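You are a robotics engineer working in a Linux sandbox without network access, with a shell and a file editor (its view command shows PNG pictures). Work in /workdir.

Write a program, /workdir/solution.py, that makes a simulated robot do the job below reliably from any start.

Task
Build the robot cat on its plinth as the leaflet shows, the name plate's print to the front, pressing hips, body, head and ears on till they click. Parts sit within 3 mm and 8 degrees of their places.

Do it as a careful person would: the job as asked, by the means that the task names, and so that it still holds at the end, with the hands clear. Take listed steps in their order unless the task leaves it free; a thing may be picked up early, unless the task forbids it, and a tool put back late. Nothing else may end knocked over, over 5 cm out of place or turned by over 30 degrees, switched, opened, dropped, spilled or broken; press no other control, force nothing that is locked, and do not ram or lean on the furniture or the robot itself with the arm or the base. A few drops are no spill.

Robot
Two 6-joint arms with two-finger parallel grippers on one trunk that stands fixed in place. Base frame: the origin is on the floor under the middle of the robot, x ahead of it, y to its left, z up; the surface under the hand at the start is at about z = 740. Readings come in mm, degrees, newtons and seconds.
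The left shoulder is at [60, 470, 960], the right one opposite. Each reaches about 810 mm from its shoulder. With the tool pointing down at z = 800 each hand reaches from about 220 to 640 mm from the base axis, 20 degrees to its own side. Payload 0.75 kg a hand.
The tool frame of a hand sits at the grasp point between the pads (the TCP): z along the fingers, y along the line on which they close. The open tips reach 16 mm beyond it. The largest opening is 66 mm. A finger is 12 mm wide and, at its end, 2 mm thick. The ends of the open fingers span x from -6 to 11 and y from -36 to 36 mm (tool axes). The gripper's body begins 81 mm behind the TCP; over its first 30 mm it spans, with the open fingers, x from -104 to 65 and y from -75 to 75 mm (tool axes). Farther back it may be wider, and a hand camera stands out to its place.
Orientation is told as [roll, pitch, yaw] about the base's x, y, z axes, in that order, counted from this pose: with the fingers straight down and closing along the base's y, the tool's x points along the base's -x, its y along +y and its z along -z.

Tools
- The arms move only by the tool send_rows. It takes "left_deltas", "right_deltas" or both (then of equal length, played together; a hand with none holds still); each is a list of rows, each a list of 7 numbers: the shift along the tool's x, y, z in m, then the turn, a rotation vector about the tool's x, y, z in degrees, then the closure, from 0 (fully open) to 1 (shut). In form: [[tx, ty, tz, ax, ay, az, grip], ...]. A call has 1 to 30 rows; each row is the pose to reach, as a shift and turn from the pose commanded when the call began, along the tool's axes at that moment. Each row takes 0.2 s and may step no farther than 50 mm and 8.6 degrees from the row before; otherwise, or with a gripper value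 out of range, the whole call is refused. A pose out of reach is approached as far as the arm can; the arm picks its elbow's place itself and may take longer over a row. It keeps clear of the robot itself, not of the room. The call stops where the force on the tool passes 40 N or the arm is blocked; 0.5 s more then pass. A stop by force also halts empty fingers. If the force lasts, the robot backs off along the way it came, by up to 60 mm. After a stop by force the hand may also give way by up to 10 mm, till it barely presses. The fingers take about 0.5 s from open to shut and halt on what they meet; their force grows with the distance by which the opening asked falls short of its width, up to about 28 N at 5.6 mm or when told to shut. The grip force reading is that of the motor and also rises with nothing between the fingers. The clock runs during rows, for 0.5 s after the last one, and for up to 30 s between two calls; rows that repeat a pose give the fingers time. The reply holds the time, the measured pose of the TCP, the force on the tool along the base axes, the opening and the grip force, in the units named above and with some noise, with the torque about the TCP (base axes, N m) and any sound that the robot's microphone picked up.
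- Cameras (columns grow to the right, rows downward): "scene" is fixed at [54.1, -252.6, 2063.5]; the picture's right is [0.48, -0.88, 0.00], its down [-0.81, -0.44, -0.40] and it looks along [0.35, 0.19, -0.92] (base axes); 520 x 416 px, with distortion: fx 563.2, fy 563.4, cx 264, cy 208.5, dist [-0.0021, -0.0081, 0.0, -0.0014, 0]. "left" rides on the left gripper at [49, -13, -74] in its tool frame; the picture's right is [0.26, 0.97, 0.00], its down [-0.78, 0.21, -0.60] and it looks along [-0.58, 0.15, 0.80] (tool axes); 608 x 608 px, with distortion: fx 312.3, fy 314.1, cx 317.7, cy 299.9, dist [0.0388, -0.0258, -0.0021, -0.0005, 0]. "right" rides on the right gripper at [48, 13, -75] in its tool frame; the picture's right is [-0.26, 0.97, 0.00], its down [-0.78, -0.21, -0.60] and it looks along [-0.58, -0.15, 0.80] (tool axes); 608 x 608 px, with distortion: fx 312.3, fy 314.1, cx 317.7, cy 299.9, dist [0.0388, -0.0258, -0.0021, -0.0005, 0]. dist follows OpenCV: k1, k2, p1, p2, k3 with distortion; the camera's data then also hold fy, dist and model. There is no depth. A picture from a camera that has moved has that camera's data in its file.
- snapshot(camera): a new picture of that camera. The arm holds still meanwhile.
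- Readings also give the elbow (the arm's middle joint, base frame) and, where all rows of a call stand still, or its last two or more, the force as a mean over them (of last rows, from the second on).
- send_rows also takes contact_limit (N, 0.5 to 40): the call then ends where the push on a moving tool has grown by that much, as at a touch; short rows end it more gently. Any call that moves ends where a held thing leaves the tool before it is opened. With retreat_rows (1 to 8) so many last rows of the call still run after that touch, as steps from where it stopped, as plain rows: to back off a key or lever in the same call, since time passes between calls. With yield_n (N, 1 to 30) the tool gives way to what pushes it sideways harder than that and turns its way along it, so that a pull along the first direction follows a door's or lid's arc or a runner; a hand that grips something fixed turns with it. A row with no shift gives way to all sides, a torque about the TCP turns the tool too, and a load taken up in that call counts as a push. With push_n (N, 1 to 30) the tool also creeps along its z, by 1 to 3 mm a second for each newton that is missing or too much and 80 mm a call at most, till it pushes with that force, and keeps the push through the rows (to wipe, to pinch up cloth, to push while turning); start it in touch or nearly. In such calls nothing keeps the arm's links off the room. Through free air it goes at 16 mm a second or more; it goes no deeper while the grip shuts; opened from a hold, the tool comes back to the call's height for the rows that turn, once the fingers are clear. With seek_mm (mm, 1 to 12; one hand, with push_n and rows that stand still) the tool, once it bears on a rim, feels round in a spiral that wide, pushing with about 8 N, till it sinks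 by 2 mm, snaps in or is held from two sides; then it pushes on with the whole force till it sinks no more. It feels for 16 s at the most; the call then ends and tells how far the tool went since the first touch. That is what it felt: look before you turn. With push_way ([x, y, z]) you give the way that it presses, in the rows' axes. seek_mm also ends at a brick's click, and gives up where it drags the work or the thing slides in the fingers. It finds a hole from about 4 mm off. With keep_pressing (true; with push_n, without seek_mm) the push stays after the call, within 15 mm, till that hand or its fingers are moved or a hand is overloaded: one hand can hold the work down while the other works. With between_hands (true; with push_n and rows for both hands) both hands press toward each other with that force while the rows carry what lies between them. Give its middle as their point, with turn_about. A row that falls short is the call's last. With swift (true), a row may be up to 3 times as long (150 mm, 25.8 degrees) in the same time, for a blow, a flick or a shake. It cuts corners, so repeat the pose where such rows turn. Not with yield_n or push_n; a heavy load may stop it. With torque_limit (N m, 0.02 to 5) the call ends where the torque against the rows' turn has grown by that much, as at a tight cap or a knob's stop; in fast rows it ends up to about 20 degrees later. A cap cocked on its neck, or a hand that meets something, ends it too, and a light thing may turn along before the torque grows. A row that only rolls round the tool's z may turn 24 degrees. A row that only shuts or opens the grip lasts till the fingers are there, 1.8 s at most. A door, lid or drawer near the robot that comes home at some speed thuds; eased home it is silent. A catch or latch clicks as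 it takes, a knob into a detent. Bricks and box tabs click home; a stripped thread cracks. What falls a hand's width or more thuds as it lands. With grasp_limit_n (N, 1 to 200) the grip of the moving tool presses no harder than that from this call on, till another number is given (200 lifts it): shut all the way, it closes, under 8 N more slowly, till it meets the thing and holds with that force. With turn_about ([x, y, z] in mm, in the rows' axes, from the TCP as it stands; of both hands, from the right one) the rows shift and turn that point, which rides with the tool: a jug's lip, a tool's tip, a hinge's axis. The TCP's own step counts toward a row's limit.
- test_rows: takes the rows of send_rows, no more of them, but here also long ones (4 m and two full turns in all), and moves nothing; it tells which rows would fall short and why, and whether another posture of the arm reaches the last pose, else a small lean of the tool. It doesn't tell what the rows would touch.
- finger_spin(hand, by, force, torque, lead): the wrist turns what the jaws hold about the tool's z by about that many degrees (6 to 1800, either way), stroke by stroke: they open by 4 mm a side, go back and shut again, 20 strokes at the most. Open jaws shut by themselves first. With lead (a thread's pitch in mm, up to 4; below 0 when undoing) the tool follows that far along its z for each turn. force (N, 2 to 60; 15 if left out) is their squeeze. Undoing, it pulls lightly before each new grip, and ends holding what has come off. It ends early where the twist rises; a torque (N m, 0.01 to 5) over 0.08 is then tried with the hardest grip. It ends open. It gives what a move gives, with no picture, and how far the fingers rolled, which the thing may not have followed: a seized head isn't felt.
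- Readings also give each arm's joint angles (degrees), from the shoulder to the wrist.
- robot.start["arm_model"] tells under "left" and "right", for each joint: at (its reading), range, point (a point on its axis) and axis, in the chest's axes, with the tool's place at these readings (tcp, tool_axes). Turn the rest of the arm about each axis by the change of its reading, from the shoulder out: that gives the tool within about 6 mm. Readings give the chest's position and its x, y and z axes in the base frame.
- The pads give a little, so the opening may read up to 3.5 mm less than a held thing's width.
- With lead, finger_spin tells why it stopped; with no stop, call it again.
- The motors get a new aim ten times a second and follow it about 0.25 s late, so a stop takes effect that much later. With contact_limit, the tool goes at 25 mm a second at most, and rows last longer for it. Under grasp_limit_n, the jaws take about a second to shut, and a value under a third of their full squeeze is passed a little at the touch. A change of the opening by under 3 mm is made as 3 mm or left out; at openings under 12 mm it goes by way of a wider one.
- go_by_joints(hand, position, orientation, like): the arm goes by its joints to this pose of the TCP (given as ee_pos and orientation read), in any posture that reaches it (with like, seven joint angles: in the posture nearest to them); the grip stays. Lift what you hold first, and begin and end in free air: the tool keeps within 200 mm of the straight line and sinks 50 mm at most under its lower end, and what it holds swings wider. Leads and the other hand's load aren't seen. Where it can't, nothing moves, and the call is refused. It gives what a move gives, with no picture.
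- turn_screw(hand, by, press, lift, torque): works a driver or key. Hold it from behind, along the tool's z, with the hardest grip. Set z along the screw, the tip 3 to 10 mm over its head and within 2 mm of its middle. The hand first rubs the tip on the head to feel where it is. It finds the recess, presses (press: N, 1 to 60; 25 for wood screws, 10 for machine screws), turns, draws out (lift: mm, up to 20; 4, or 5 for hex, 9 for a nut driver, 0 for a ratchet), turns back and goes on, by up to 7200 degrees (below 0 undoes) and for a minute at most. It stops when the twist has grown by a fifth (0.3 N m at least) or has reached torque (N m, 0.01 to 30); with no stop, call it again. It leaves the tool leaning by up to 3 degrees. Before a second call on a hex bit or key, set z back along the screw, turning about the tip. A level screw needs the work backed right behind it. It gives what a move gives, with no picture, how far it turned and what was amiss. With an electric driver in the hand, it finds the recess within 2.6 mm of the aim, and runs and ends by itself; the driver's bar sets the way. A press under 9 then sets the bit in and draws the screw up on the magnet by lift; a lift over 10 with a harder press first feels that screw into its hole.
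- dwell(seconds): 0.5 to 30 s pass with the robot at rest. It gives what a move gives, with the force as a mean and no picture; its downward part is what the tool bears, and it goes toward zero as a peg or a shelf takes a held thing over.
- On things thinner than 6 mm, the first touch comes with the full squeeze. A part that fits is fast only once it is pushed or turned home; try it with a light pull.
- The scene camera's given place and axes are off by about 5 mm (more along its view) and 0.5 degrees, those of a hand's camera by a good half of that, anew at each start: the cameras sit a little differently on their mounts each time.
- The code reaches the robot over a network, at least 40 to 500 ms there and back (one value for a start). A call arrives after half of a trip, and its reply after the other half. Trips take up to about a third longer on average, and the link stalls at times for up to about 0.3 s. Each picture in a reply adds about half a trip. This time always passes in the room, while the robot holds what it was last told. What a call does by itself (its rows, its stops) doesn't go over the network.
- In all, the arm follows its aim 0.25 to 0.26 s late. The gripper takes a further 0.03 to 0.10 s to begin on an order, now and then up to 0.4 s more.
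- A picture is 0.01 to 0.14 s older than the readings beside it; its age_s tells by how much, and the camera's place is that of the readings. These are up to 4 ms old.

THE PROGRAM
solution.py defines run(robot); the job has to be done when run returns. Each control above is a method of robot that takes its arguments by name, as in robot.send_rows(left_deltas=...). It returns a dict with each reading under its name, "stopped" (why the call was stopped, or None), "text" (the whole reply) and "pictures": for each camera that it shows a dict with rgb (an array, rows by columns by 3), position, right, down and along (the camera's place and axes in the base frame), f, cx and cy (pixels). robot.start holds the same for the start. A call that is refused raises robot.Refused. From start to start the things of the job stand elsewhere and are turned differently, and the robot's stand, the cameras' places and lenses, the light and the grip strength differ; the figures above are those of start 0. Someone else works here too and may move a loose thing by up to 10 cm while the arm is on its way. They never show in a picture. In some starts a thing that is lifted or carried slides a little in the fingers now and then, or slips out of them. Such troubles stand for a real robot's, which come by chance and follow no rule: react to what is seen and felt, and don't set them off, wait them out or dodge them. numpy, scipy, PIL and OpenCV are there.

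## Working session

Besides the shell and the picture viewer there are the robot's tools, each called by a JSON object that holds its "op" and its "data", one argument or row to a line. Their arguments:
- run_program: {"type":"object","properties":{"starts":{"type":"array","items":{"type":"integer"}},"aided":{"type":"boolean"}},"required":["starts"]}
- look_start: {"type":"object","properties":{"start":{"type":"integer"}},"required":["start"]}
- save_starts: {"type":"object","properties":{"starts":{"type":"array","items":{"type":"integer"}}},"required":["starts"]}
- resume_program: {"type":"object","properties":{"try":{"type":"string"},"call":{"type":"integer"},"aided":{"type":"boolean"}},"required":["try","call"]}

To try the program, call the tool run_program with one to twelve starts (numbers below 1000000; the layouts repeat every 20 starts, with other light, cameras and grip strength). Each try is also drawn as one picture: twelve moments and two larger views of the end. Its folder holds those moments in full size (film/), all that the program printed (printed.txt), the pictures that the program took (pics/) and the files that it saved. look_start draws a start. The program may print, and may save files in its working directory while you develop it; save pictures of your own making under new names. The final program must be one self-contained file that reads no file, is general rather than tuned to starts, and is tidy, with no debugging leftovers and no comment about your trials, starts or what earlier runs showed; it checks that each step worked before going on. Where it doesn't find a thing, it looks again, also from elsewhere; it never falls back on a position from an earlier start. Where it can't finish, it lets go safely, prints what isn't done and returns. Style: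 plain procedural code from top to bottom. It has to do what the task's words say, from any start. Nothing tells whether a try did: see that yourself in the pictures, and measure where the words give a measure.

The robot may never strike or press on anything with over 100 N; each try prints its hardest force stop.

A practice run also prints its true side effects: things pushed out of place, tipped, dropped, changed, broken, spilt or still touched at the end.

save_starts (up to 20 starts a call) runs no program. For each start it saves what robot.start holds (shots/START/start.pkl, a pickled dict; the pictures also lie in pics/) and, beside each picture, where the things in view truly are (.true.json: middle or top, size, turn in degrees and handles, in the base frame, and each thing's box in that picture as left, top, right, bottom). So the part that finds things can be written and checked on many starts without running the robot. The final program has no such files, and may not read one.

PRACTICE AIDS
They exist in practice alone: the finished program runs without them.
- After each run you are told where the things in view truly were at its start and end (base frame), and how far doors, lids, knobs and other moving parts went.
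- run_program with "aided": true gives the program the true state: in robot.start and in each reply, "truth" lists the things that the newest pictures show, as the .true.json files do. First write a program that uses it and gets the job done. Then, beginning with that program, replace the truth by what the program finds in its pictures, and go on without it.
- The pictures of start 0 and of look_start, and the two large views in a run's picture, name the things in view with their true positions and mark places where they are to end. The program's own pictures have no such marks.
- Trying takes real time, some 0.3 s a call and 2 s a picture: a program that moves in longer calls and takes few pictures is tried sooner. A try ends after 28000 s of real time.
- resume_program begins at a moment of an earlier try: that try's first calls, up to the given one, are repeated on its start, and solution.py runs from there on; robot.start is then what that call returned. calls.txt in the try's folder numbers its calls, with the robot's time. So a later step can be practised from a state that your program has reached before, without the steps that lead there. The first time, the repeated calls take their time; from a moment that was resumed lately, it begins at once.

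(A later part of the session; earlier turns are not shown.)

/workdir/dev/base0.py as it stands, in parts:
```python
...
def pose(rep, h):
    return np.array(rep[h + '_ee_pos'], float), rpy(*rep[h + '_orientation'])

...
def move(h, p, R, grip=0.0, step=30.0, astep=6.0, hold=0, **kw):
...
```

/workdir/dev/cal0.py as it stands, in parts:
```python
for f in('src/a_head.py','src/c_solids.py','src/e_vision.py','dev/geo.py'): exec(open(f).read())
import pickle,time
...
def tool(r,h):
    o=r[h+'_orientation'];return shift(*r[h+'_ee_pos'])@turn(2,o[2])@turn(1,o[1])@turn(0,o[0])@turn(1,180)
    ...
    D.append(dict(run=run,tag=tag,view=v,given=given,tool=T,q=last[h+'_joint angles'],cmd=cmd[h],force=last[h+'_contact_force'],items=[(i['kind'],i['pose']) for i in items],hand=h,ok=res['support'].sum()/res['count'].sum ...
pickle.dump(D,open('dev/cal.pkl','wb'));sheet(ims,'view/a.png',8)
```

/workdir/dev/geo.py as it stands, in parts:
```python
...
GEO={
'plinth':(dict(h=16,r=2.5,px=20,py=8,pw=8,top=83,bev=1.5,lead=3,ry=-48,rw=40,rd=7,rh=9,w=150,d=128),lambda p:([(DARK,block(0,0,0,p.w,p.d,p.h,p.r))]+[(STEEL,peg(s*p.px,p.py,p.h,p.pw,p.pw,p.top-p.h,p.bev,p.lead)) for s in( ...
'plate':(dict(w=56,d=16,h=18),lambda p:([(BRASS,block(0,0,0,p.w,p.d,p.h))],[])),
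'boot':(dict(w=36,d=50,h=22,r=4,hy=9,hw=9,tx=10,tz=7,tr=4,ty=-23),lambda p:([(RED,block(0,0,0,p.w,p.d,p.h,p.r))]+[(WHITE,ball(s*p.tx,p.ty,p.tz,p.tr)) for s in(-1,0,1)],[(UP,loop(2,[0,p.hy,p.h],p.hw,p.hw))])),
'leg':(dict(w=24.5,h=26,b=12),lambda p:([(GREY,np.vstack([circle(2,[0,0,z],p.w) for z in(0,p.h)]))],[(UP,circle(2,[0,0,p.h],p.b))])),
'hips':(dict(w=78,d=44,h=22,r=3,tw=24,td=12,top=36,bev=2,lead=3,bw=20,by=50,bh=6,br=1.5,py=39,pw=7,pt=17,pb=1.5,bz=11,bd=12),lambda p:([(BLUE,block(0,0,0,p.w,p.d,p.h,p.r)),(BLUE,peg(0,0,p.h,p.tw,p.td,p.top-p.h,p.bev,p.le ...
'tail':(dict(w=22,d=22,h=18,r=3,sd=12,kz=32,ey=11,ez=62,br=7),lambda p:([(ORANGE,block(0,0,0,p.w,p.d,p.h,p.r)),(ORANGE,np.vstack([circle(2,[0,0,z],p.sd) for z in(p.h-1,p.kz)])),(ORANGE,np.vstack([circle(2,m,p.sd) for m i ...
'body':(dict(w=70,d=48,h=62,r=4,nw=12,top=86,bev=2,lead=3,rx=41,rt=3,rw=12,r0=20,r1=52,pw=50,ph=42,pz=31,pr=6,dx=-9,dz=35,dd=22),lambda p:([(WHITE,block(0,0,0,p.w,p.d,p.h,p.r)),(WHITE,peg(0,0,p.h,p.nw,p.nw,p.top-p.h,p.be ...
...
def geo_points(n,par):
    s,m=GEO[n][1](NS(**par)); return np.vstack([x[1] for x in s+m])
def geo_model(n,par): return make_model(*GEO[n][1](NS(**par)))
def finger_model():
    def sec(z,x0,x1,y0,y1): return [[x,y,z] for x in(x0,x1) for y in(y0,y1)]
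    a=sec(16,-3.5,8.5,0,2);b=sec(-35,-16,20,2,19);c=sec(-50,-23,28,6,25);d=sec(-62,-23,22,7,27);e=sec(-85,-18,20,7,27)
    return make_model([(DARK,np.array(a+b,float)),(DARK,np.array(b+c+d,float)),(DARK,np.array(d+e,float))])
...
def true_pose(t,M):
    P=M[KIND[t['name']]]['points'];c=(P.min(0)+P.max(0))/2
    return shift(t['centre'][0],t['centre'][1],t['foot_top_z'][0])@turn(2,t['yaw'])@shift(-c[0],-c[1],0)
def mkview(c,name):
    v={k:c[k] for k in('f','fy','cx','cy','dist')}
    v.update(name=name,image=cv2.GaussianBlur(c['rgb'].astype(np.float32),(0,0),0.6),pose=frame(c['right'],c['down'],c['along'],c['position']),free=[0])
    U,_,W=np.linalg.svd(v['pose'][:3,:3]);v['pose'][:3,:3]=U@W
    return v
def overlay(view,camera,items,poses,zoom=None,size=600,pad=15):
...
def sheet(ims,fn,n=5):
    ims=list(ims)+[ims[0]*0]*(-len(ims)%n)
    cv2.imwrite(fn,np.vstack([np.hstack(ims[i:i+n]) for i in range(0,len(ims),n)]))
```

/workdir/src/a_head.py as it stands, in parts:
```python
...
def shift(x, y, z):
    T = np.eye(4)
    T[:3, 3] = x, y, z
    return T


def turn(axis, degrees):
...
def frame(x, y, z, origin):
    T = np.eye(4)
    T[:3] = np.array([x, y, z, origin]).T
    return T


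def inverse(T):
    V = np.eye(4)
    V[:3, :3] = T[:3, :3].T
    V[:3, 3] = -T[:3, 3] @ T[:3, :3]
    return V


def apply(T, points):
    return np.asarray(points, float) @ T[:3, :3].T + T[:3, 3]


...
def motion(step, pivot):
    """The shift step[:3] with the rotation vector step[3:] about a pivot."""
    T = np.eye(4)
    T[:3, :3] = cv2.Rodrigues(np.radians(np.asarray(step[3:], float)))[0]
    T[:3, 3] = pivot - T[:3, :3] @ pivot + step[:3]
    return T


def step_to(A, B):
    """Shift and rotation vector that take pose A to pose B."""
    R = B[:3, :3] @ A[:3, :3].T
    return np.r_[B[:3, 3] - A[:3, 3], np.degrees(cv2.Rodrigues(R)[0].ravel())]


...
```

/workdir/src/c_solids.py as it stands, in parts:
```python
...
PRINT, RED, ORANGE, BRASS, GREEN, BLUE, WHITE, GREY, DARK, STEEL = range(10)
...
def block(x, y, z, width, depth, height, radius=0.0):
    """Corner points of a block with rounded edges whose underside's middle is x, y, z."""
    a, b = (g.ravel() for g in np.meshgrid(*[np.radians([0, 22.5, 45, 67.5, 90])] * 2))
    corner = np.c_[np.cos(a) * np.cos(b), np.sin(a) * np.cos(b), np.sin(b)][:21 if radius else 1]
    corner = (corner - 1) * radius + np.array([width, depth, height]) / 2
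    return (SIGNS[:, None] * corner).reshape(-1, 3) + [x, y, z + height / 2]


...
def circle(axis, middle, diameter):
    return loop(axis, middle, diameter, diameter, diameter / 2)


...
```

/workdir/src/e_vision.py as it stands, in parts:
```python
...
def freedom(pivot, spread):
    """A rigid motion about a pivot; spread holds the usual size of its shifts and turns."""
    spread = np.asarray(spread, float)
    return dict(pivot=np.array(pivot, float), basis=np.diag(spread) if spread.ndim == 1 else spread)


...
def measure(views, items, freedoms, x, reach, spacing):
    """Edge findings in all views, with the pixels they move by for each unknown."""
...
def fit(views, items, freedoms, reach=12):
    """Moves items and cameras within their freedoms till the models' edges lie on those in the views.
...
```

View /workdir/view/a.png

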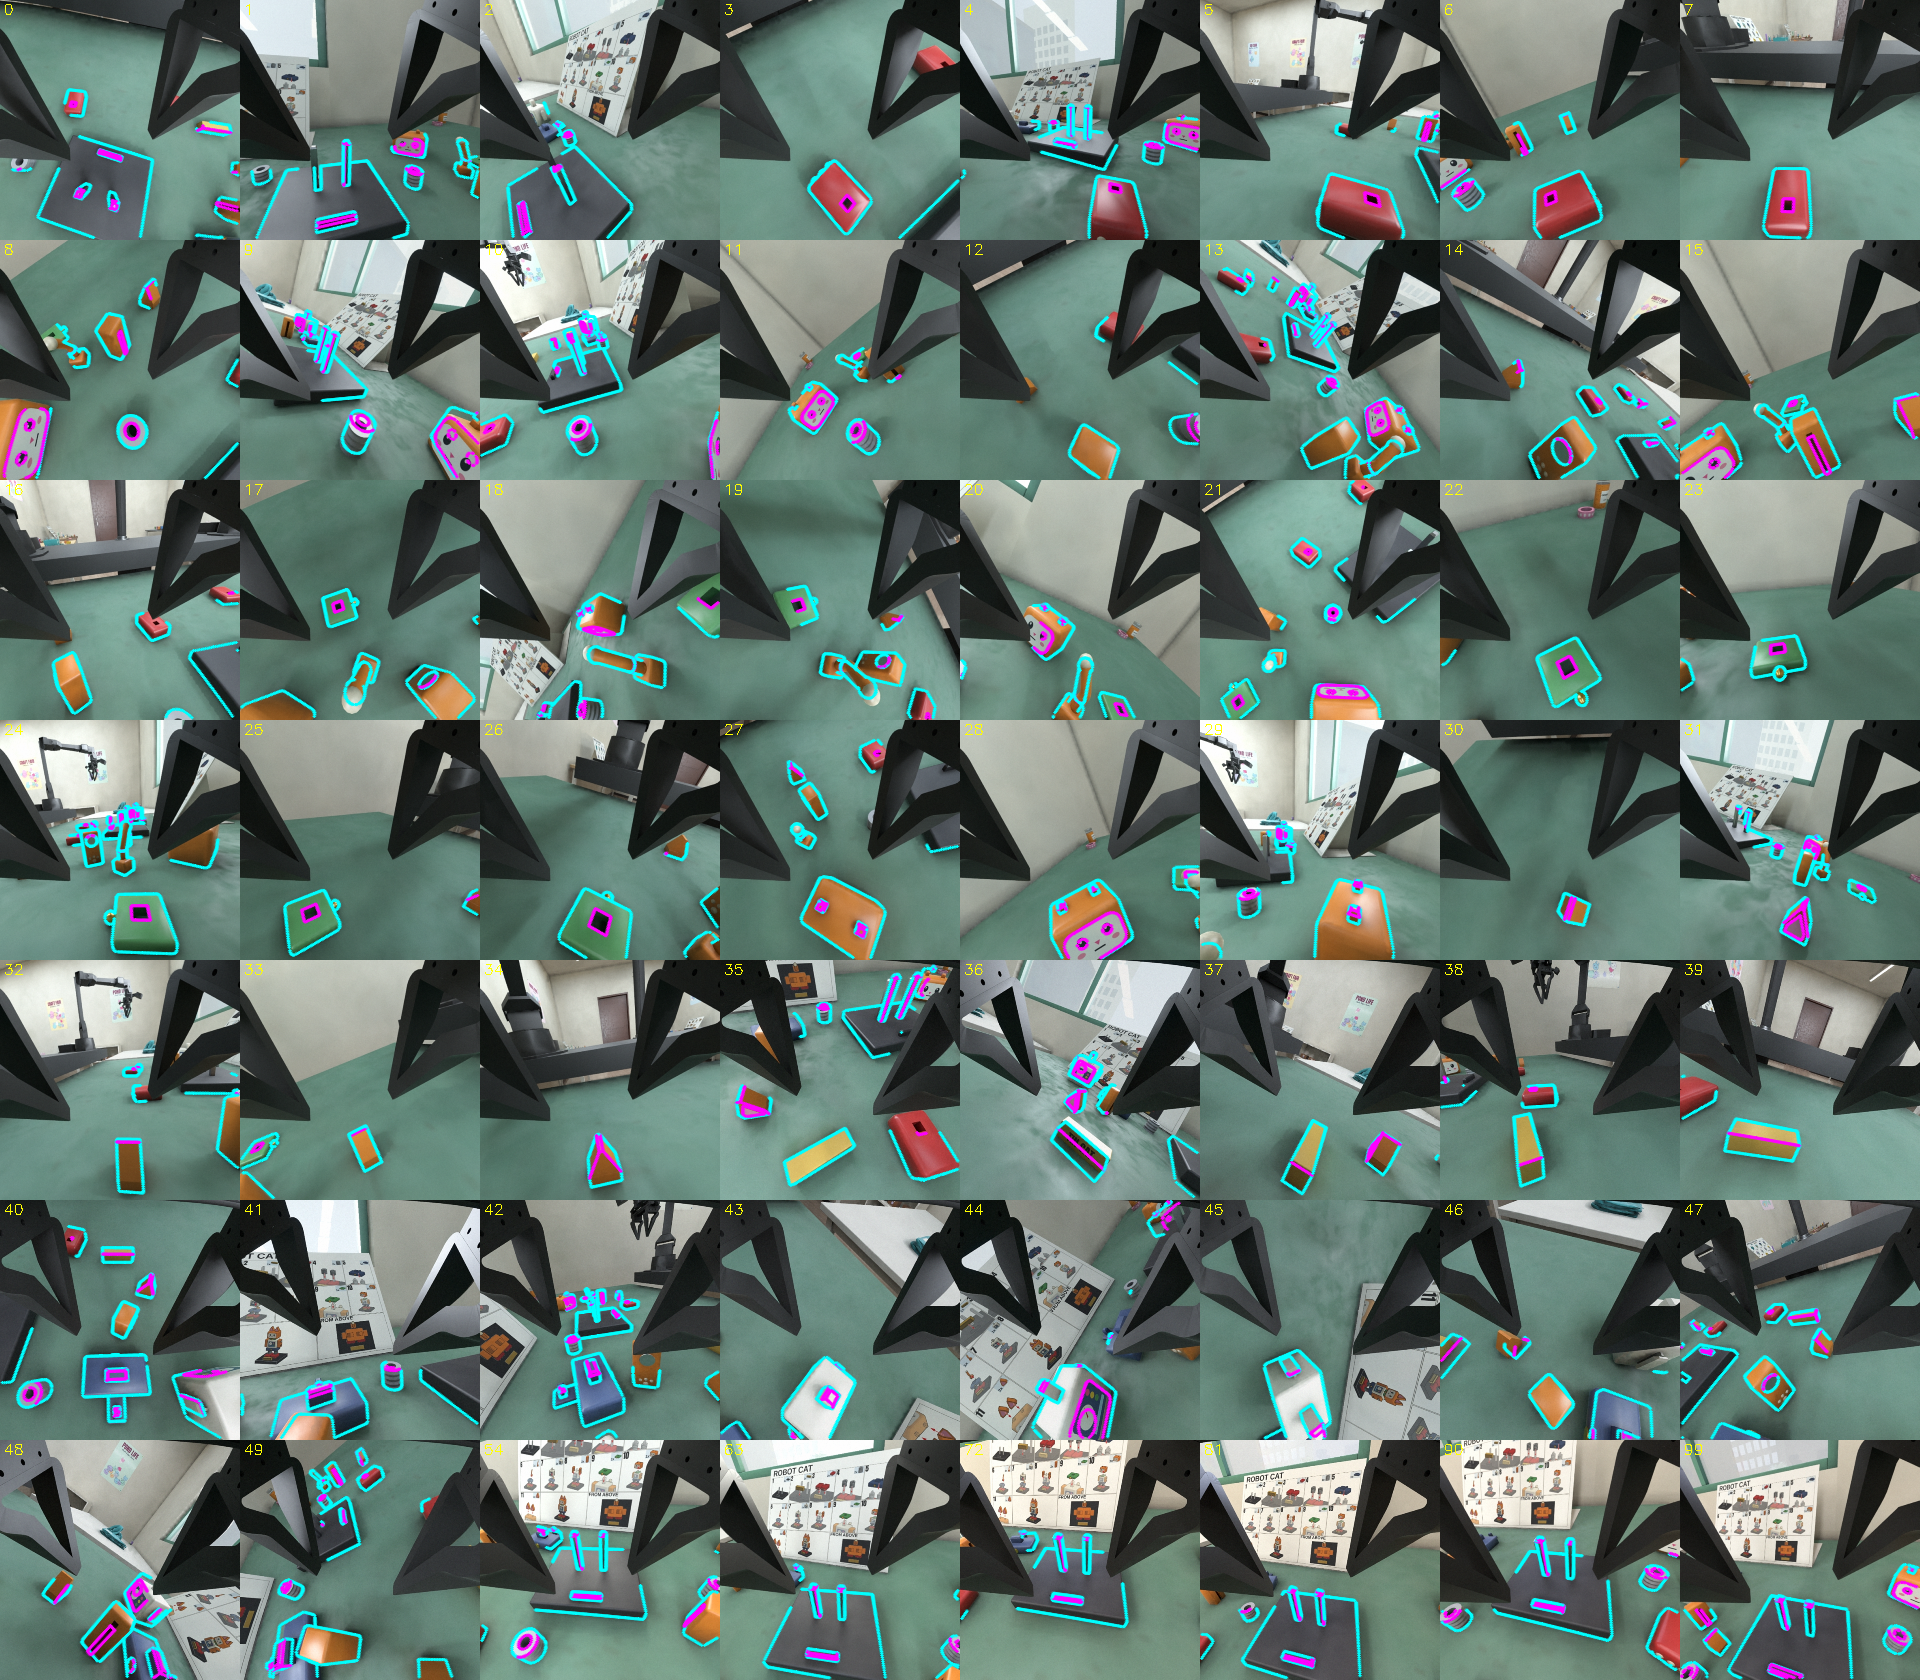

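```bash
cd /workdir; cat > src/b_arm.py <<'E'
# ---------------------------------------------------------------- arm kinematics

HANDS = ("left", "right")
SIDE = {"left": 1.0, "right": -1.0}
OTHER = {"left": "right", "right": "left"}
UPPER_ARM, CRANK, FOREARM, HAND_LENGTH = 300.0, 59.55, 300.0, 199.75
SHOULDER = {"left": np.array([60.0, 470.0, 960.0]), "right": np.array([60.0, -470.0, 960.0])}


def links(hand, q):
    """The frames of the six joints and of the tool."""
    s = -SIDE[hand]
    frames = [shift(*SHOULDER[hand]) @ turn(2, s * q[0])]
    for step in (turn(1, q[1]), shift(CRANK, 0, UPPER_ARM) @ turn(1, q[2]), shift(0, 0, FOREARM) @ turn(2, s * q[3]),
                 turn(1, q[4]), turn(2, s * q[5]), shift(0, 0, HAND_LENGTH)):
        frames.append(frames[-1] @ step)
    return frames


def joints_for(hand, T):
    """Joint angles of an ideal arm for one tool pose or an array of them; nan where out of reach."""
    s, R = -SIDE[hand], T[..., :3, :3]
    wrist = T[..., :3, 3] - R[..., 2] * HAND_LENGTH - SHOULDER[hand]
    a, d = np.hypot(UPPER_ARM, CRANK), np.linalg.norm(wrist, axis=-1)
    d = np.where((d < a + FOREARM) & (d > 50), d, np.nan)
    swing = np.arctan2(wrist[..., 1], wrist[..., 0])
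    lean = np.arccos(wrist[..., 2] / d) - np.arccos((a * a + d * d - FOREARM ** 2) / (2 * a * d))
    bend = np.pi - np.arccos((a * a + FOREARM ** 2 - d * d) / (2 * a * FOREARM))
    crank = np.arctan2(CRANK, UPPER_ARM)
    z = np.stack([np.cos(swing) * np.sin(lean + bend), np.sin(swing) * np.sin(lean + bend), np.cos(lean + bend)], -1)
    y = np.stack([-np.sin(swing), np.cos(swing), 0 * swing], -1)
    M = np.stack([np.cross(y, z), y, z], -2) @ R
    return np.degrees(np.stack([s * swing, lean - crank, bend + crank, s * np.arctan2(M[..., 1, 2], M[..., 0, 2]),
                                np.arccos(np.clip(M[..., 2, 2], -1, 1)),
                                s * np.arctan2(M[..., 2, 1], -M[..., 2, 0])], -1))


E
cat > dev/cal1.py <<'E'
for f in('src/a_head.py','src/b_arm.py','src/c_solids.py','src/e_vision.py','dev/geo.py'): exec(open(f).read())
import pickle,time,json,os,sys
np.set_printoptions(precision=2,suppress=True,linewidth=200)
PAR={n:{k:float(v) for k,v in g[0].items()} for n,g in GEO.items()}
P0=json.loads(json.dumps(PAR))
if os.path.exists('dev/par.json'):
    for n,d in json.load(open('dev/par.json')).items(): PAR[n].update({k:v for k,v in d.items() if k in PAR[n]})
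F=finger_model()
D=pickle.load(open('dev/cal.pkl','rb'))
def cam_model(d,x):
    q=joints_for(d['hand'],d['tool']);E=inverse(d['tool'])@d['given']
    return links(d['hand'],q+x[:6])[-1]@shift(*x[6:9])@E
if 'init' in sys.argv:
  for key in sorted(set((d['run'],d['hand']) for d in D)):
    G=[d for d in D if (d['run'],d['hand'])==key]
    def res(x): return np.concatenate([step_to(cam_model(d,x)@shift(0,-50,130),d['view']['pose']@shift(0,-50,130))/[2,2,2,.7,.7,.7] for d in G if d['ok']>0.55]+[x/3])
    s=least_squares(res,np.zeros(9),loss='soft_l1');print(key,s.x)
    for d in G: d['view']['pose']=cam_model(d,s.x)
names=[(n,k) for n in PAR for k in PAR[n]];gi={k:i for i,k in enumerate(names)}
FIX={'plinth':'w d top','plate':'w d h','boot':'w h','leg':'h','hips':'w top','tail':'w','body':'d top rx','arm':'d h','collar':'w h','head':'w d top','ear':'w d h'}
runs=sorted(set(d['run'] for d in D));cams=sorted(set((d['run'],d['hand']) for d in D))
o1=len(names);o2=o1+len(runs)*45;o3=o2+len(cams)*5;N=o3+6*len(D)
for d in D: d.setdefault('items0',d['items']);d.setdefault('K0',[d['view']['f'],d['view']['cx'],d['view']['cy'],d['view']['dist'][0]])
sched=[(12,4),(10,3),(10,3),(8,2.5),(8,2),(6,1.5),(5,1.2),(4,1),(4,0.8)] if 'init' in sys.argv else [(6,2),(6,1.5),(5,1.2),(4,1),(4,0.8),(4,0.8)]
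for it,(reach,blur) in enumerate(sched):
    M={n:geo_model(n,PAR[n]) for n in GEO}
    dP={(n,k):(geo_points(n,{**PAR[n],k:PAR[n][k]+0.01})-M[n]['points'])/0.01 for n,k in names}
    H=np.zeros((N,N));b=np.zeros(N);sup=[];rms=[]
    for j,d in enumerate(D):
        v=dict(d['view']);v['image']=cv2.GaussianBlur(v['image'].astype(np.float32),(0,0),0.6)
        T=v['pose']@inverse(d['given'])@d['tool']
        items=[dict(model=M[k],pose=P,free=[],weight=float(np.linalg.norm(P[:3,3]-v['pose'][:3,3])<420)) for k,P in d['items']]+[dict(model=F,pose=T@np.diag([1,s,1,1.])@shift(0,33,0),free=[0],weight=0,grow=6) for s in(-1,1)]
        if it in(0,3) and 'init' in sys.argv:
            v['pose']=d['view']['pose']=fit([v],items,[freedom(apply(v['pose'],[0,-40,130]),[3,3,3,1,1,1])],16)['cameras'][0]
        e=measure([v],items,[freedom(v['pose'][:3,3],np.ones(6))],np.zeros(6),reach,3)
        vote=e['good']*np.exp(-e['where']**2/2/blur**2);w=vote.sum(1)/(vote.sum(1)+.12)*(0.1 if d['tag']=='fric' else 0.5)/blur**2;r=(vote*e['where']).sum(1)/(vote.sum(1)+1e-9)
        d['ok']=(((abs(e['where'])<1.3)*e['good']).max(1)>.15).mean();sup.append(d['ok']);rms.append(np.sqrt((w*r*r).sum()/w.sum()))
        J=np.zeros((len(r),N),np.float32);J[:,o3+6*j:o3+6*j+6]=e['rate'];d['H']=(e['rate'].T*w/(0.1 if d['tag']=='fric' else 0.5))@e['rate']
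        c=o2+5*cams.index((d['run'],d['hand']));pc=e['pixels']-[v['cx'],v['cy']]
        J[:,c]=(pc*e['across']).sum(1)/v['f'];J[:,c+1:c+3]=e['across'];J[:,c+3]=(pc*e['across']).sum(1)*(pc**2).sum(1)/v['f']**2
        J[:,c+4]=(e['colour']!=PRINT)
        for i,(k,P) in enumerate(d['items']):
            m=np.nonzero(e['item']==i)[0]
            if not len(m): continue
            c=o1+runs.index(d['run'])*45+3*i
            J[m,c:c+2]=e['pull'][m,:2];J[m,c+2]=np.radians(np.cross(e['points'][m]-P[:3,3],e['pull'][m])[:,2])
            en=M[k]['ends'][e['edge'][m]];A,B=M[k]['points'][en.T];t=(np.linalg.norm(apply(inverse(P),e['points'][m])-A,axis=1)/np.linalg.norm(B-A,axis=1))[:,None]
            for p in PAR[k]: J[m,gi[k,p]]=(((1-t)*dP[k,p][en[:,0]]+t*dP[k,p][en[:,1]])*(e['pull'][m]@P[:3,:3])).sum(1)
        u=np.nonzero(np.abs(J).sum(0))[0];Ju=J[:,u].astype(float);H[np.ix_(u,u)]+=(Ju.T*w)@Ju;b[u]+=Ju.T@(w*r)
    def prior(i,off,s): H[i,i]+=1/s**2;b[i]-=off/s**2
    for (n,k),i in gi.items(): prior(i,PAR[n][k]-P0[n][k],0.1 if k in FIX[n].split() else 4)
    for ri,run in enumerate(runs):
        d=[d for d in D if d['run']==run][0]
        for i in range(15):
            s=step_to(d['items0'][i][1],d['items'][i][1])
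            for a,c in enumerate((0,1,5)): prior(o1+ri*45+3*i+a,s[c],0.8)
    for ci,key in enumerate(cams):
        d=[d for d in D if (d['run'],d['hand'])==key][0];v=d['view']
        for a,(val,s) in enumerate(zip([v['f'],v['cx'],v['cy'],v['dist'][0]],[3,3,3,.02])): prior(o2+5*ci+a,val-d['K0'][a],s if 'lens' in sys.argv else s*1e-3)
        prior(o2+5*ci+4,0,0.3 if 'lens' in sys.argv else 1e-3)
    for i in range(o3,N): prior(i,0,5)
    x=np.linalg.solve(H,b)*1.2;sd=np.sqrt(np.diag(np.linalg.inv(H)))
    for (n,k),i in gi.items(): PAR[n][k]+=float(x[i])
    for j,d in enumerate(D):
        v=d['view'];v['pose']=motion(x[o3+6*j:o3+6*j+6],v['pose'][:3,3])@v['pose']
        c=o2+5*cams.index((d['run'],d['hand']));v['f']+=x[c];v['fy']+=x[c];v['cx']+=x[c+1];v['cy']+=x[c+2];v['dist']=v['dist']+[x[c+3],0,0,0,0]
        c=o1+runs.index(d['run'])*45
        d['items']=[(k,motion(np.r_[x[c+3*i:c+3*i+2],0,0,0,x[c+3*i+2]],P[:3,3])@P) for i,(k,P) in enumerate(d['items'])]
    print(it,round(np.mean(sup),3),round(np.mean(rms),3))
print([(j,round(float(d['ok']),2)) for j,d in enumerate(D) if d['ok']<0.7])
for n in PAR: print(n,' '.join('%s=%.1f%s'%(k,v,'?' if sd[gi[n,k]]>0.25 else '') for k,v in PAR[n].items()))
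for ci,key in enumerate(cams):
    v=[d for d in D if (d['run'],d['hand'])==key][0]['view'];print(key,np.array([v['f'],v['cx'],v['cy'],v['dist'][0]*100,x[o2+5*ci+4]]),sd[o2+5*ci:o2+5*ci+3])
json.dump(PAR,open('dev/par.json','w'));pickle.dump(D,open('dev/cal.pkl','wb'))
E
time python3 dev/cal1.py init | head -15;  python3 dev/cal1.py lens
```

```text
('004_start2', 'left') [ 1.57 -0.04  0.32 -4.08 -0.96 -1.67  5.09 -0.32 -4.65]
('004_start2', 'right') [ 1.2   0.12  0.01 -3.   -0.54  0.42 -0.99 -2.68  0.06]
('005_start0', 'right') [ 0.96  0.74 -1.19 -2.24  2.86  1.77 -0.86  0.68 -0.22]
('005_start13', 'right') [ 0.05  2.16 -4.23  1.75  2.68 -0.37 -1.77 -0.2   0.81]
('005_start6', 'right') [-0.44  0.96 -2.38  0.8   3.09 -2.82  0.21  1.16 -0.64]
0 0.673 1.459
1 0.738 0.97
2 0.821 0.787
3 0.875 0.656
4 0.88 0.598
5 0.889 0.547
6 0.906 0.492
7 0.909 0.447
8 0.937 0.379
[]
0 0.937 0.508
1 0.928 0.535
2 0.931 0.48
3 0.93 0.449
4 0.928 0.409
5 0.932 0.391
[]
plinth h=22.0 r=4.4 px=21.9 py=7.6 pw=8.1 top=82.7 bev=0.7 lead=4.6? ry=-48.9 rw=40.9 rd=7.3 rh=6.8 w=150.2 d=128.1
plate w=55.9 d=16.0 h=17.7
boot w=35.9 d=52.1 h=21.7 r=5.2 hy=10.0 hw=8.6 tx=9.0 tz=9.8? tr=4.1? ty=-23.4?
leg w=25.1 h=25.9 b=12.0
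hips w=77.9 d=44.1 h=21.9 r=4.2 tw=24.1 td=12.2 top=36.0 bev=2.0 lead=3.1 bw=22.0? by=51.7 bh=6.9 br=1.9? py=39.8 pw=8.2? pt=19.1 pb=-0.0 bz=11.1 bd=11.6
tail w=22.0 d=22.1 h=20.2 r=3.2 sd=11.3 kz=36.3 ey=13.5 ez=67.0 br=7.0
body w=66.0 d=48.2 h=62.0 r=4.2 nw=12.2 top=86.0 bev=2.0 lead=3.0 rx=41.0 rt=4.0 rw=12.1 r0=15.9? r1=50.1 pw=45.9 ph=39.9 pz=29.7 pr=4.9? dx=-7.8 dz=34.2 dd=21.4
arm w=22.0 d=28.0 h=56.0 r=3.0 sw=5.6 sh=47.7 dz=43.6 dd=15.9 dt=0.8
collar w=43.9 d=40.0 h=10.1 r=3.0 hw=12.6 by=-23.6 bz=5.0 br=4.8
head w=76.0 d=52.1 h=54.1 r=7.4 px=20.0 pw=8.2 top=63.0 bev=1.5 lead=2.3 fw=60.2 fh=38.2 fz=25.7 fr=11.4 ex=13.8 ez=30.0 ed=10.3
ear w=26.1 d=18.2 h=34.0 k=10.3 t=3.2 pw=18.2? p0=3.2 p1=10.1? p2=27.6?
('004_start2', 'left') [312.28 317.18 300.46   3.85  -0.24] [0.32 0.22 0.38]
('004_start2', 'right') [311.94 317.04 299.97   3.86  -0.18] [0.22 0.15 0.26]
('005_start0', 'right') [311.62 316.21 299.32   3.81  -0.27] [0.78 0.51 0.71]
('005_start13', 'right') [312.63 316.29 299.46   3.83  -0.27] [0.85 0.48 0.77]
('005_start6', 'right') [312.62 316.58 298.11   4.15  -0.2 ] [1.1  0.54 1.18]
real	0m18.621s
user	0m34.553s
sys	0m0.302s
```

```bash
cd /workdir; cat > dev/cal2.py <<'E'
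for f in('src/a_head.py','src/b_arm.py','src/c_solids.py','src/e_vision.py','dev/geo.py'): exec(open(f).read())
import pickle,json,sys
PAR=json.load(open('dev/par.json'));M={n:geo_model(n,PAR[n]) for n in GEO};D=pickle.load(open('dev/cal.pkl','rb'))
ims=[]
for a in sys.argv[1:]:
    j,k=a.split(':');d=D[int(j)];v=d['view']
    items=[dict(model=M[kk],pose=P,free=[],weight=kk==k) for kk,P in d['items']]
    z=min([i for i in range(15) if d['items'][i][0]==k],key=lambda i:np.linalg.norm(d['items'][i][1][:3,3]-v['pose'][:3,3]))
    ims.append(overlay(v,v['pose'],items,[i['pose'] for i in items],[z],480,8))
sheet(ims,'view/a.png',4)
E
python3 dev/cal2.py 1:plinth 2:plinth 42:hips 40:hips 43:body 45:body 44:body 19:tail
```

```text
(no output)
```

View /workdir/view/a.png

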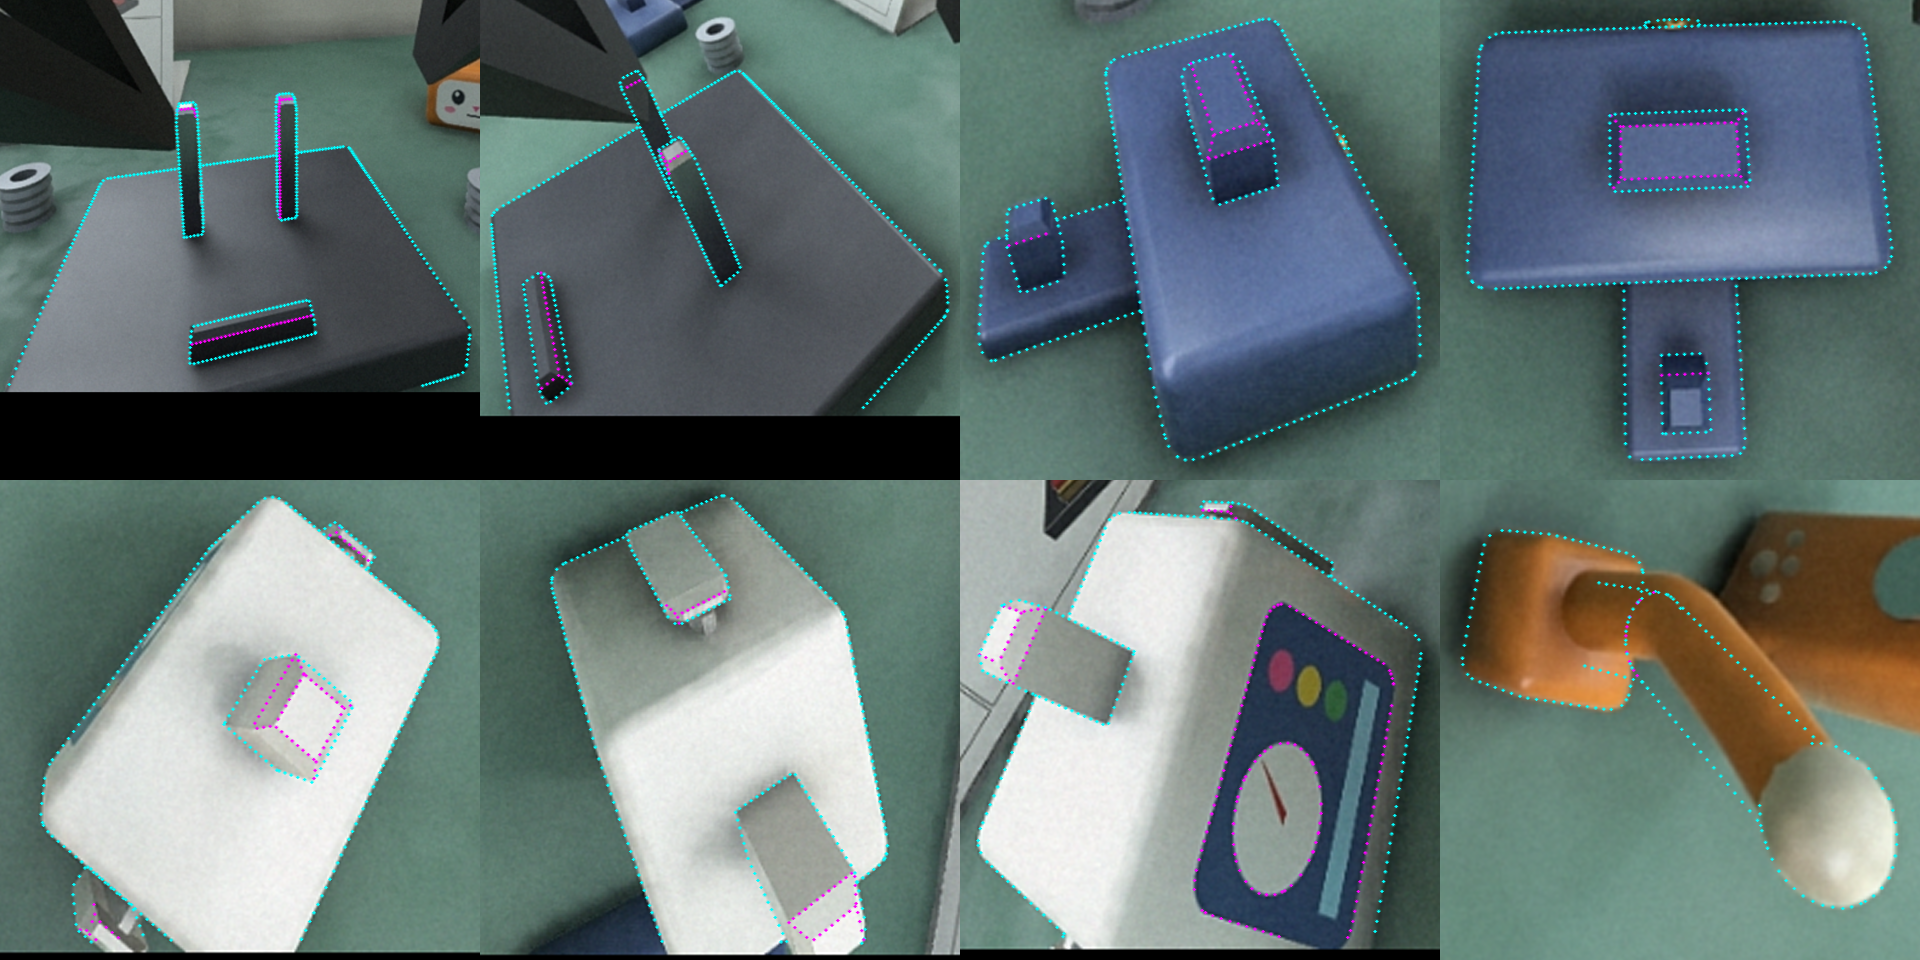

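```bash
cd /workdir; python3 - <<'E'
import re,json
s=open('dev/geo.py').read()
s=s.replace("dict(h=16,r=2.5,px=20","dict(z0=0,h=22,r=4,rb=1.3,rl=2,px=22").replace("block(0,0,0,p.w,p.d,p.h,p.r))]+[(STEEL,peg","block(0,0,p.z0,p.w,p.d,p.h-p.z0,p.r))]+[(STEEL,peg").replace("p.rh,p.bev,p.lead","p.rh,p.rb,p.rl")
s=s.replace("sd=12,kz=32,ey=11,ez=62,br=7","sd=11,kz=36,sy=-2,ey=14,ez=67,br=7,sl=12.5").replace("circle(2,[0,0,z],p.sd) for z in(p.h-1,p.kz)","circle(2,[0,p.sy,z],p.sd) for z in(p.h-1,p.kz)").replace("circle(2,m,p.sd) for m in([0,0,p.kz],[0,p.ey,p.ez])","circle(2,[0,0,0],1)*[p.sd,p.sl,1]+m for m in([0,p.sy,p.kz],[0,p.ey,p.ez])")
open('dev/geo.py','w').write(s)
P=json.load(open('dev/par.json'));P['plinth'].update(bev=1.5,lead=2.3);P['hips'].update(pb=1.5,pt=19);P['boot'].update(ty=-24.5,tr=3.5,tz=7);json.dump(P,open('dev/par.json','w'))
E
sed -i "s/'plinth':'w d top'/'plinth':'w d'/" dev/cal1.py; python3 dev/cal1.py lens >/dev/null;  python3 dev/cal1.py lens | egrep "plinth|tail|hips|boot|004"; python3 dev/cal2.py 4:plinth 10:plinth 60:plinth 19:tail 8:tail 5:boot 3:boot 35:boot
```

```text
plinth z0=1.8 h=21.9 r=3.0 rb=0.1 rl=4.1? px=22.0 py=7.9 pw=8.1 top=83.1 bev=1.3 lead=2.4 ry=-49.0 rw=40.3 rd=6.2 rh=7.7 w=150.0 d=127.9
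boot w=35.9 d=52.1 h=21.9 r=5.3 hy=10.0 hw=8.6 tx=8.9? tz=10.0? tr=4.0? ty=-23.5?
hips w=77.9 d=44.1 h=22.0 r=4.2 tw=24.1 td=12.2 top=36.0 bev=2.0 lead=2.9 bw=21.9? by=51.8 bh=6.9 br=1.9? py=39.9 pw=8.1 pt=21.1 pb=1.5 bz=11.1 bd=11.5
tail w=22.0 d=22.1 h=20.2 r=3.2 sd=11.0 kz=40.8 sy=-2.6 ey=13.4 ez=67.2 br=7.1 sl=12.8
('004_start2', 'left') [312.43 317.23 299.98   3.91  -0.18] [0.31 0.21 0.36]
('004_start2', 'right') [312.33 317.14 299.84   3.86  -0.16] [0.22 0.15 0.25]
```

View /workdir/view/a.png

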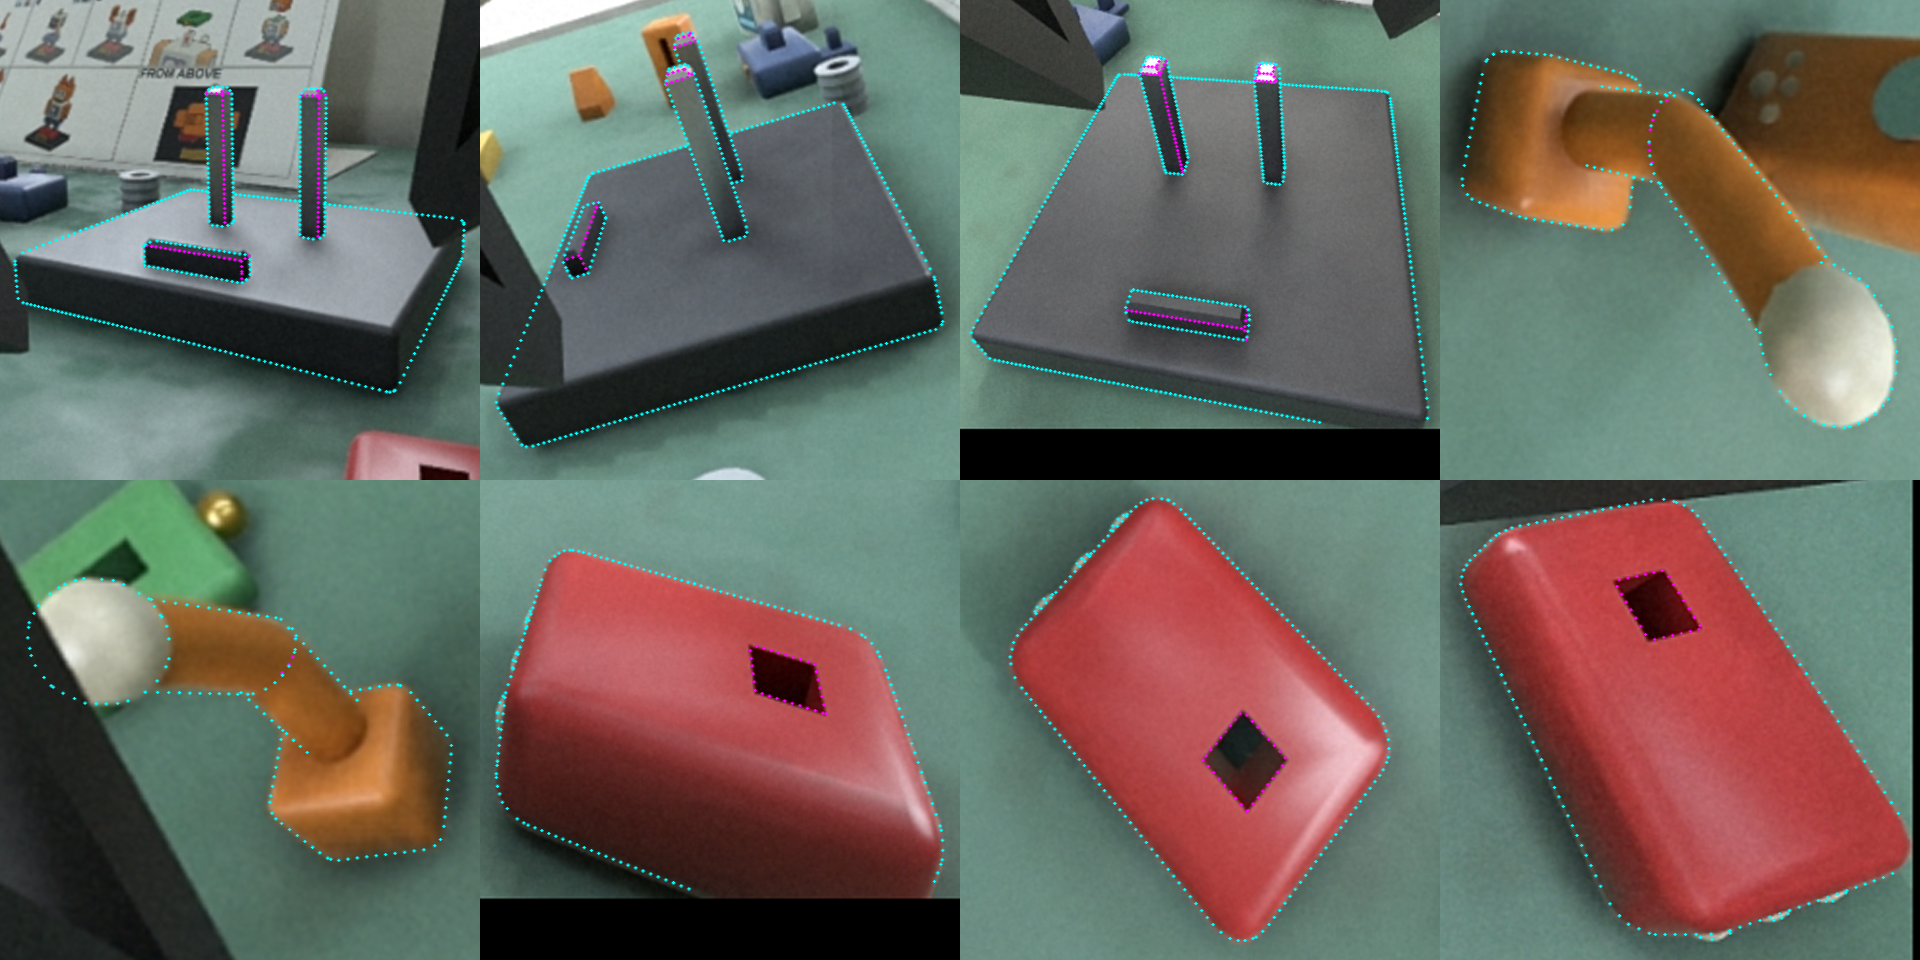

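```bash
cd /workdir
cat > dev/cal3.py <<'E'
for f in('src/a_head.py','src/b_arm.py'): exec(open(f).read())
import pickle
np.set_printoptions(precision=2,suppress=True,linewidth=200)
D=pickle.load(open('dev/cal.pkl','rb'))
AX=[2,1,1,2,1,2]
def grav(h,q):
    F=links(h,q);s=-SIDE[h]
    ms=[(1,0.8,apply(F[1],[20,0,200])),(2,0.75,apply(F[2],[0,0,180])),(4,0.12,apply(F[4],[0,0,45])),(5,0.62,apply(F[6],[-15,0,-100]))]
    return np.array([sum(np.cross(c-F[j][:3,3],[0,0,-9.81e-3*m])@F[j][:3,AX[j]] for k,m,c in ms if k>=j)*(s if AX[j]==2 else 1) for j in range(6)])
for d in D:
    h=d['hand'];d['qj']=np.array(d['q'])[[0,1,3,4,5,6]];d['qe']=joints_for(h,d['tool']);d['qc']=joints_for(h,frame(*d['cmd'][1].T,d['cmd'][0]));d['g']=grav(h,d['qj'])
    d['dir']=np.tanh((d['qc']-d['qj']+[0,.7,0,.25,.35,0])/[.1,.3,.2,.15,.15,.15])
E={}
for h in HANDS:
    m=np.mean([inverse(d['tool'])@d['given'] for d in D if d['hand']==h],0);U,_,W=np.linalg.svd(m[:3,:3]);m[:3,:3]=U@W;E[h]=m
for d in D: d['qg']=joints_for(d['hand'],d['given']@inverse(E[d['hand']]))
def cam(d,x,src):
    h=d['hand'];q=d[src]
    return motion(x[12:18],SHOULDER[h])@links(h,q+x[:6]+x[18:24]*d['g']+x[24:30]*d['dir']+x[30:36]*np.tanh(d['g']/0.03)+x[36:42]*(q-[30,40,80,0,60,0])/100)[-1]@motion(x[6:12],E[h][:3,3])@E[h]
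def go(G,name,sig,src='qj',show=False):
    sig=np.array(sig,float);u=sig>0
    W=[np.linalg.cholesky(np.linalg.inv(np.linalg.inv(d['H']*0.1)+np.diag([.7,.7,.7,.15,.15,.15])**2)).T for d in G]
    def full(y): x=np.zeros(42);x[u]=y*sig[u];return x
    def res(y): return np.concatenate([w@step_to(cam(d,full(y),src),d['view']['pose']) for d,w in zip(G,W)]+[y])
    s=least_squares(res,np.zeros(u.sum()));x=full(s.x)
    R=np.array([step_to(cam(d,x,src)@shift(0,-30,110),d['view']['pose']@shift(0,-30,110)) for d in G])
    print(name,src,round(s.cost*2/len(G)/6,2),np.median(abs(R),0)*1.48)
    if show: print(x.reshape(7,6))
    return R
Z=[0]*6;O=[3]*6;HE=[3,3,3,.4,.4,.4];B=[3,3,3,1,1,0];C=[0,.3,.3,1,1,0];K=[.5]*6
for h in HANDS:
    G=[d for d in D if d['run']=='004_start2' and d['hand']==h]
    go(G,'off+he',O+HE+Z+Z+Z+Z+Z);go(G,'+base',O+HE+B+Z+Z+Z+Z);go(G,'+sag',O+HE+Z+C+Z+Z+Z);go(G,'+dir',O+HE+Z+Z+K+Z+Z);go(G,'+gsign',O+HE+Z+Z+Z+[0,0,0,.5,.5,.5]+Z);go(G,'+gain',O+HE+Z+Z+Z+Z+[1]*6)
    for src in('qj','qe','qg'): go(G,'all',O+HE+B+C+K+[0,0,0,.5,.5,.5]+[1]*6,src,src=='qj')
G=[d for d in D if d['run']=='005_start0']
q0=None
for d in G:
    qt=joints_for('right',d['view']['pose']@inverse(E['right']))
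    if q0 is None: q0=qt-d['qg']
    print(d['qc']-G[0]['qc'],qt-q0-G[0]['qg'],qt-d['qg']-q0)
E
python3 dev/cal3.py
```

```text
off+he qj 0.98 [0.49 0.77 0.69 0.24 0.43 0.16]
+base qj 0.28 [0.22 0.36 0.49 0.11 0.08 0.05]
+sag qj 0.97 [0.49 0.76 0.64 0.25 0.42 0.15]
+dir qj 0.87 [0.7  0.69 0.66 0.19 0.39 0.14]
+gsign qj 0.97 [0.49 0.79 0.67 0.21 0.43 0.14]
+gain qj 0.93 [0.59 0.55 0.83 0.22 0.37 0.19]
all qj 0.23 [0.23 0.32 0.27 0.09 0.04 0.03]
[[ 1.22 -0.07 -0.09 -3.48 -0.85 -2.08]
 [ 4.72 -1.18 -3.78  0.08  0.19  0.04]
 [-3.09 -2.19 -0.33  0.2  -0.43  0.  ]
 [ 0.    0.05  0.01 -0.05  0.04  0.  ]
 [ 0.03  0.1   0.09 -0.1  -0.    0.02]
 [ 0.    0.    0.    0.07 -0.02  0.03]
 [-0.01 -0.04  0.34 -0.01 -0.01 -0.02]]
all qe 0.2 [0.13 0.13 0.26 0.09 0.05 0.03]
all qg 0.2 [0.08 0.12 0.25 0.09 0.06 0.03]
off+he qj 0.88 [0.78 0.71 0.71 0.22 0.33 0.19]
+base qj 0.15 [0.34 0.27 0.3  0.1  0.1  0.07]
+sag qj 0.86 [0.68 0.69 0.71 0.24 0.31 0.22]
+dir qj 0.84 [0.73 0.66 0.8  0.2  0.32 0.17]
+gsign qj 0.87 [0.83 0.73 0.74 0.22 0.36 0.2 ]
+gain qj 0.81 [0.72 0.6  0.72 0.22 0.23 0.18]
all qj 0.13 [0.45 0.22 0.24 0.07 0.08 0.05]
[[ 0.83  0.51 -0.37 -2.9  -0.58 -0.04]
 [-0.42 -2.4   0.47  0.06 -0.22  0.03]
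 [-2.98  2.78 -0.23 -0.08 -0.41  0.  ]
 [ 0.    0.    0.04  0.05  0.    0.  ]
 [ 0.    0.01  0.01  0.04 -0.01  0.04]
 [ 0.    0.    0.    0.   -0.04  0.  ]
 [-0.   -0.26 -0.02 -0.04 -0.1  -0.01]]
all qe 0.09 [0.19 0.13 0.12 0.08 0.08 0.06]
all qg 0.09 [0.23 0.15 0.15 0.05 0.08 0.05]
[0. 0. 0. 0. 0. 0.] [0. 0. 0. 0. 0. 0.] [0. 0. 0. 0. 0. 0.]
[0.25 0.75 0.5  0.38 0.38 0.38] [0.29 0.7  0.41 0.06 0.56 0.23] [ 0.   -0.02  0.02  0.07 -0.02 -0.05]
[0.5  1.5  1.   0.75 0.75 0.75] [0.56 1.67 0.61 0.37 1.14 0.71] [ 0.   -0.   -0.05  0.06  0.06 -0.06]
[0.75 2.25 1.5  1.13 1.13 1.13] [0.69 2.22 1.27 0.89 1.37 0.81] [-0.02  0.   -0.07  0.09  0.08 -0.09]
[0.5  1.5  1.   0.75 0.75 0.75] [0.67 2.24 1.1  0.87 1.29 0.77] [-0.04  0.03 -0.06  0.15  0.1  -0.16]
[0.25 0.75 0.5  0.38 0.38 0.38] [0.43 2.24 0.83 0.59 0.81 0.55] [-0.03  0.03 -0.11  0.13  0.1  -0.11]
[0. 0. 0. 0. 0. 0.] [0.3  2.21 0.32 0.05 0.47 0.21] [-0.    0.01 -0.04  0.08  0.04 -0.08]
[-0.25 -0.75 -0.5  -0.37 -0.38 -0.37] [ 0.03  1.93 -0.18 -0.39  0.24 -0.36] [-0.02 -0.02  0.06  0.06 -0.01 -0.05]
[-0.5  -1.5  -1.   -0.75 -0.75 -0.75] [-0.07  1.39 -0.76 -1.06  0.01 -0.31] [-0.   -0.    0.04  0.02 -0.03 -0.05]
[-0.75 -2.25 -1.5  -1.13 -1.13 -1.12] [-0.38  0.55 -1.17 -1.5  -0.57 -0.49] [0.02 0.04 0.02 0.05 0.06 0.  ]
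[-1.  -3.  -2.  -1.5 -1.5 -1.5] [-0.9  -0.46 -1.26 -1.41 -1.34 -1.63] [ 0.03  0.03  0.04 -0.06 -0.01  0.09]
[-1.25 -3.75 -2.5  -1.87 -1.87 -1.87] [-1.02 -1.08 -1.93 -1.83 -1.32 -1.62] [ 0.03 -0.01  0.13 -0.09 -0.11  0.11]
[-1.  -3.  -2.  -1.5 -1.5 -1.5] [-0.93 -1.07 -2.03 -1.92 -1.18 -1.44] [ 0.05  0.    0.09 -0.12 -0.14  0.14]
[-0.75 -2.25 -1.5  -1.13 -1.13 -1.12] [-0.76 -1.05 -1.84 -1.35 -0.86 -0.93] [ 0.04  0.03  0.01 -0.09  0.01  0.11]
[-0.5  -1.5  -1.   -0.75 -0.75 -0.75] [-0.41 -1.07 -1.1  -1.15 -0.52 -0.51] [ 0.04  0.    0.   -0.07  0.01  0.09]
[-0.25 -0.75 -0.5  -0.37 -0.38 -0.37] [-0.15 -0.71 -0.64 -0.79 -0.3  -0.18] [ 0.02  0.04 -0.07 -0.01  0.06  0.04]
[0. 0. 0. 0. 0. 0.] [-0.05 -0.11 -0.03 -0.34  0.06 -0.15] [-0.02  0.   -0.03  0.07  0.03 -0.08]
[0.25 0.75 0.5  0.38 0.38 0.38] [0.19 0.94 0.09 0.1  0.78 0.05] [ 0.01  0.02 -0.    0.07 -0.01 -0.05]
```

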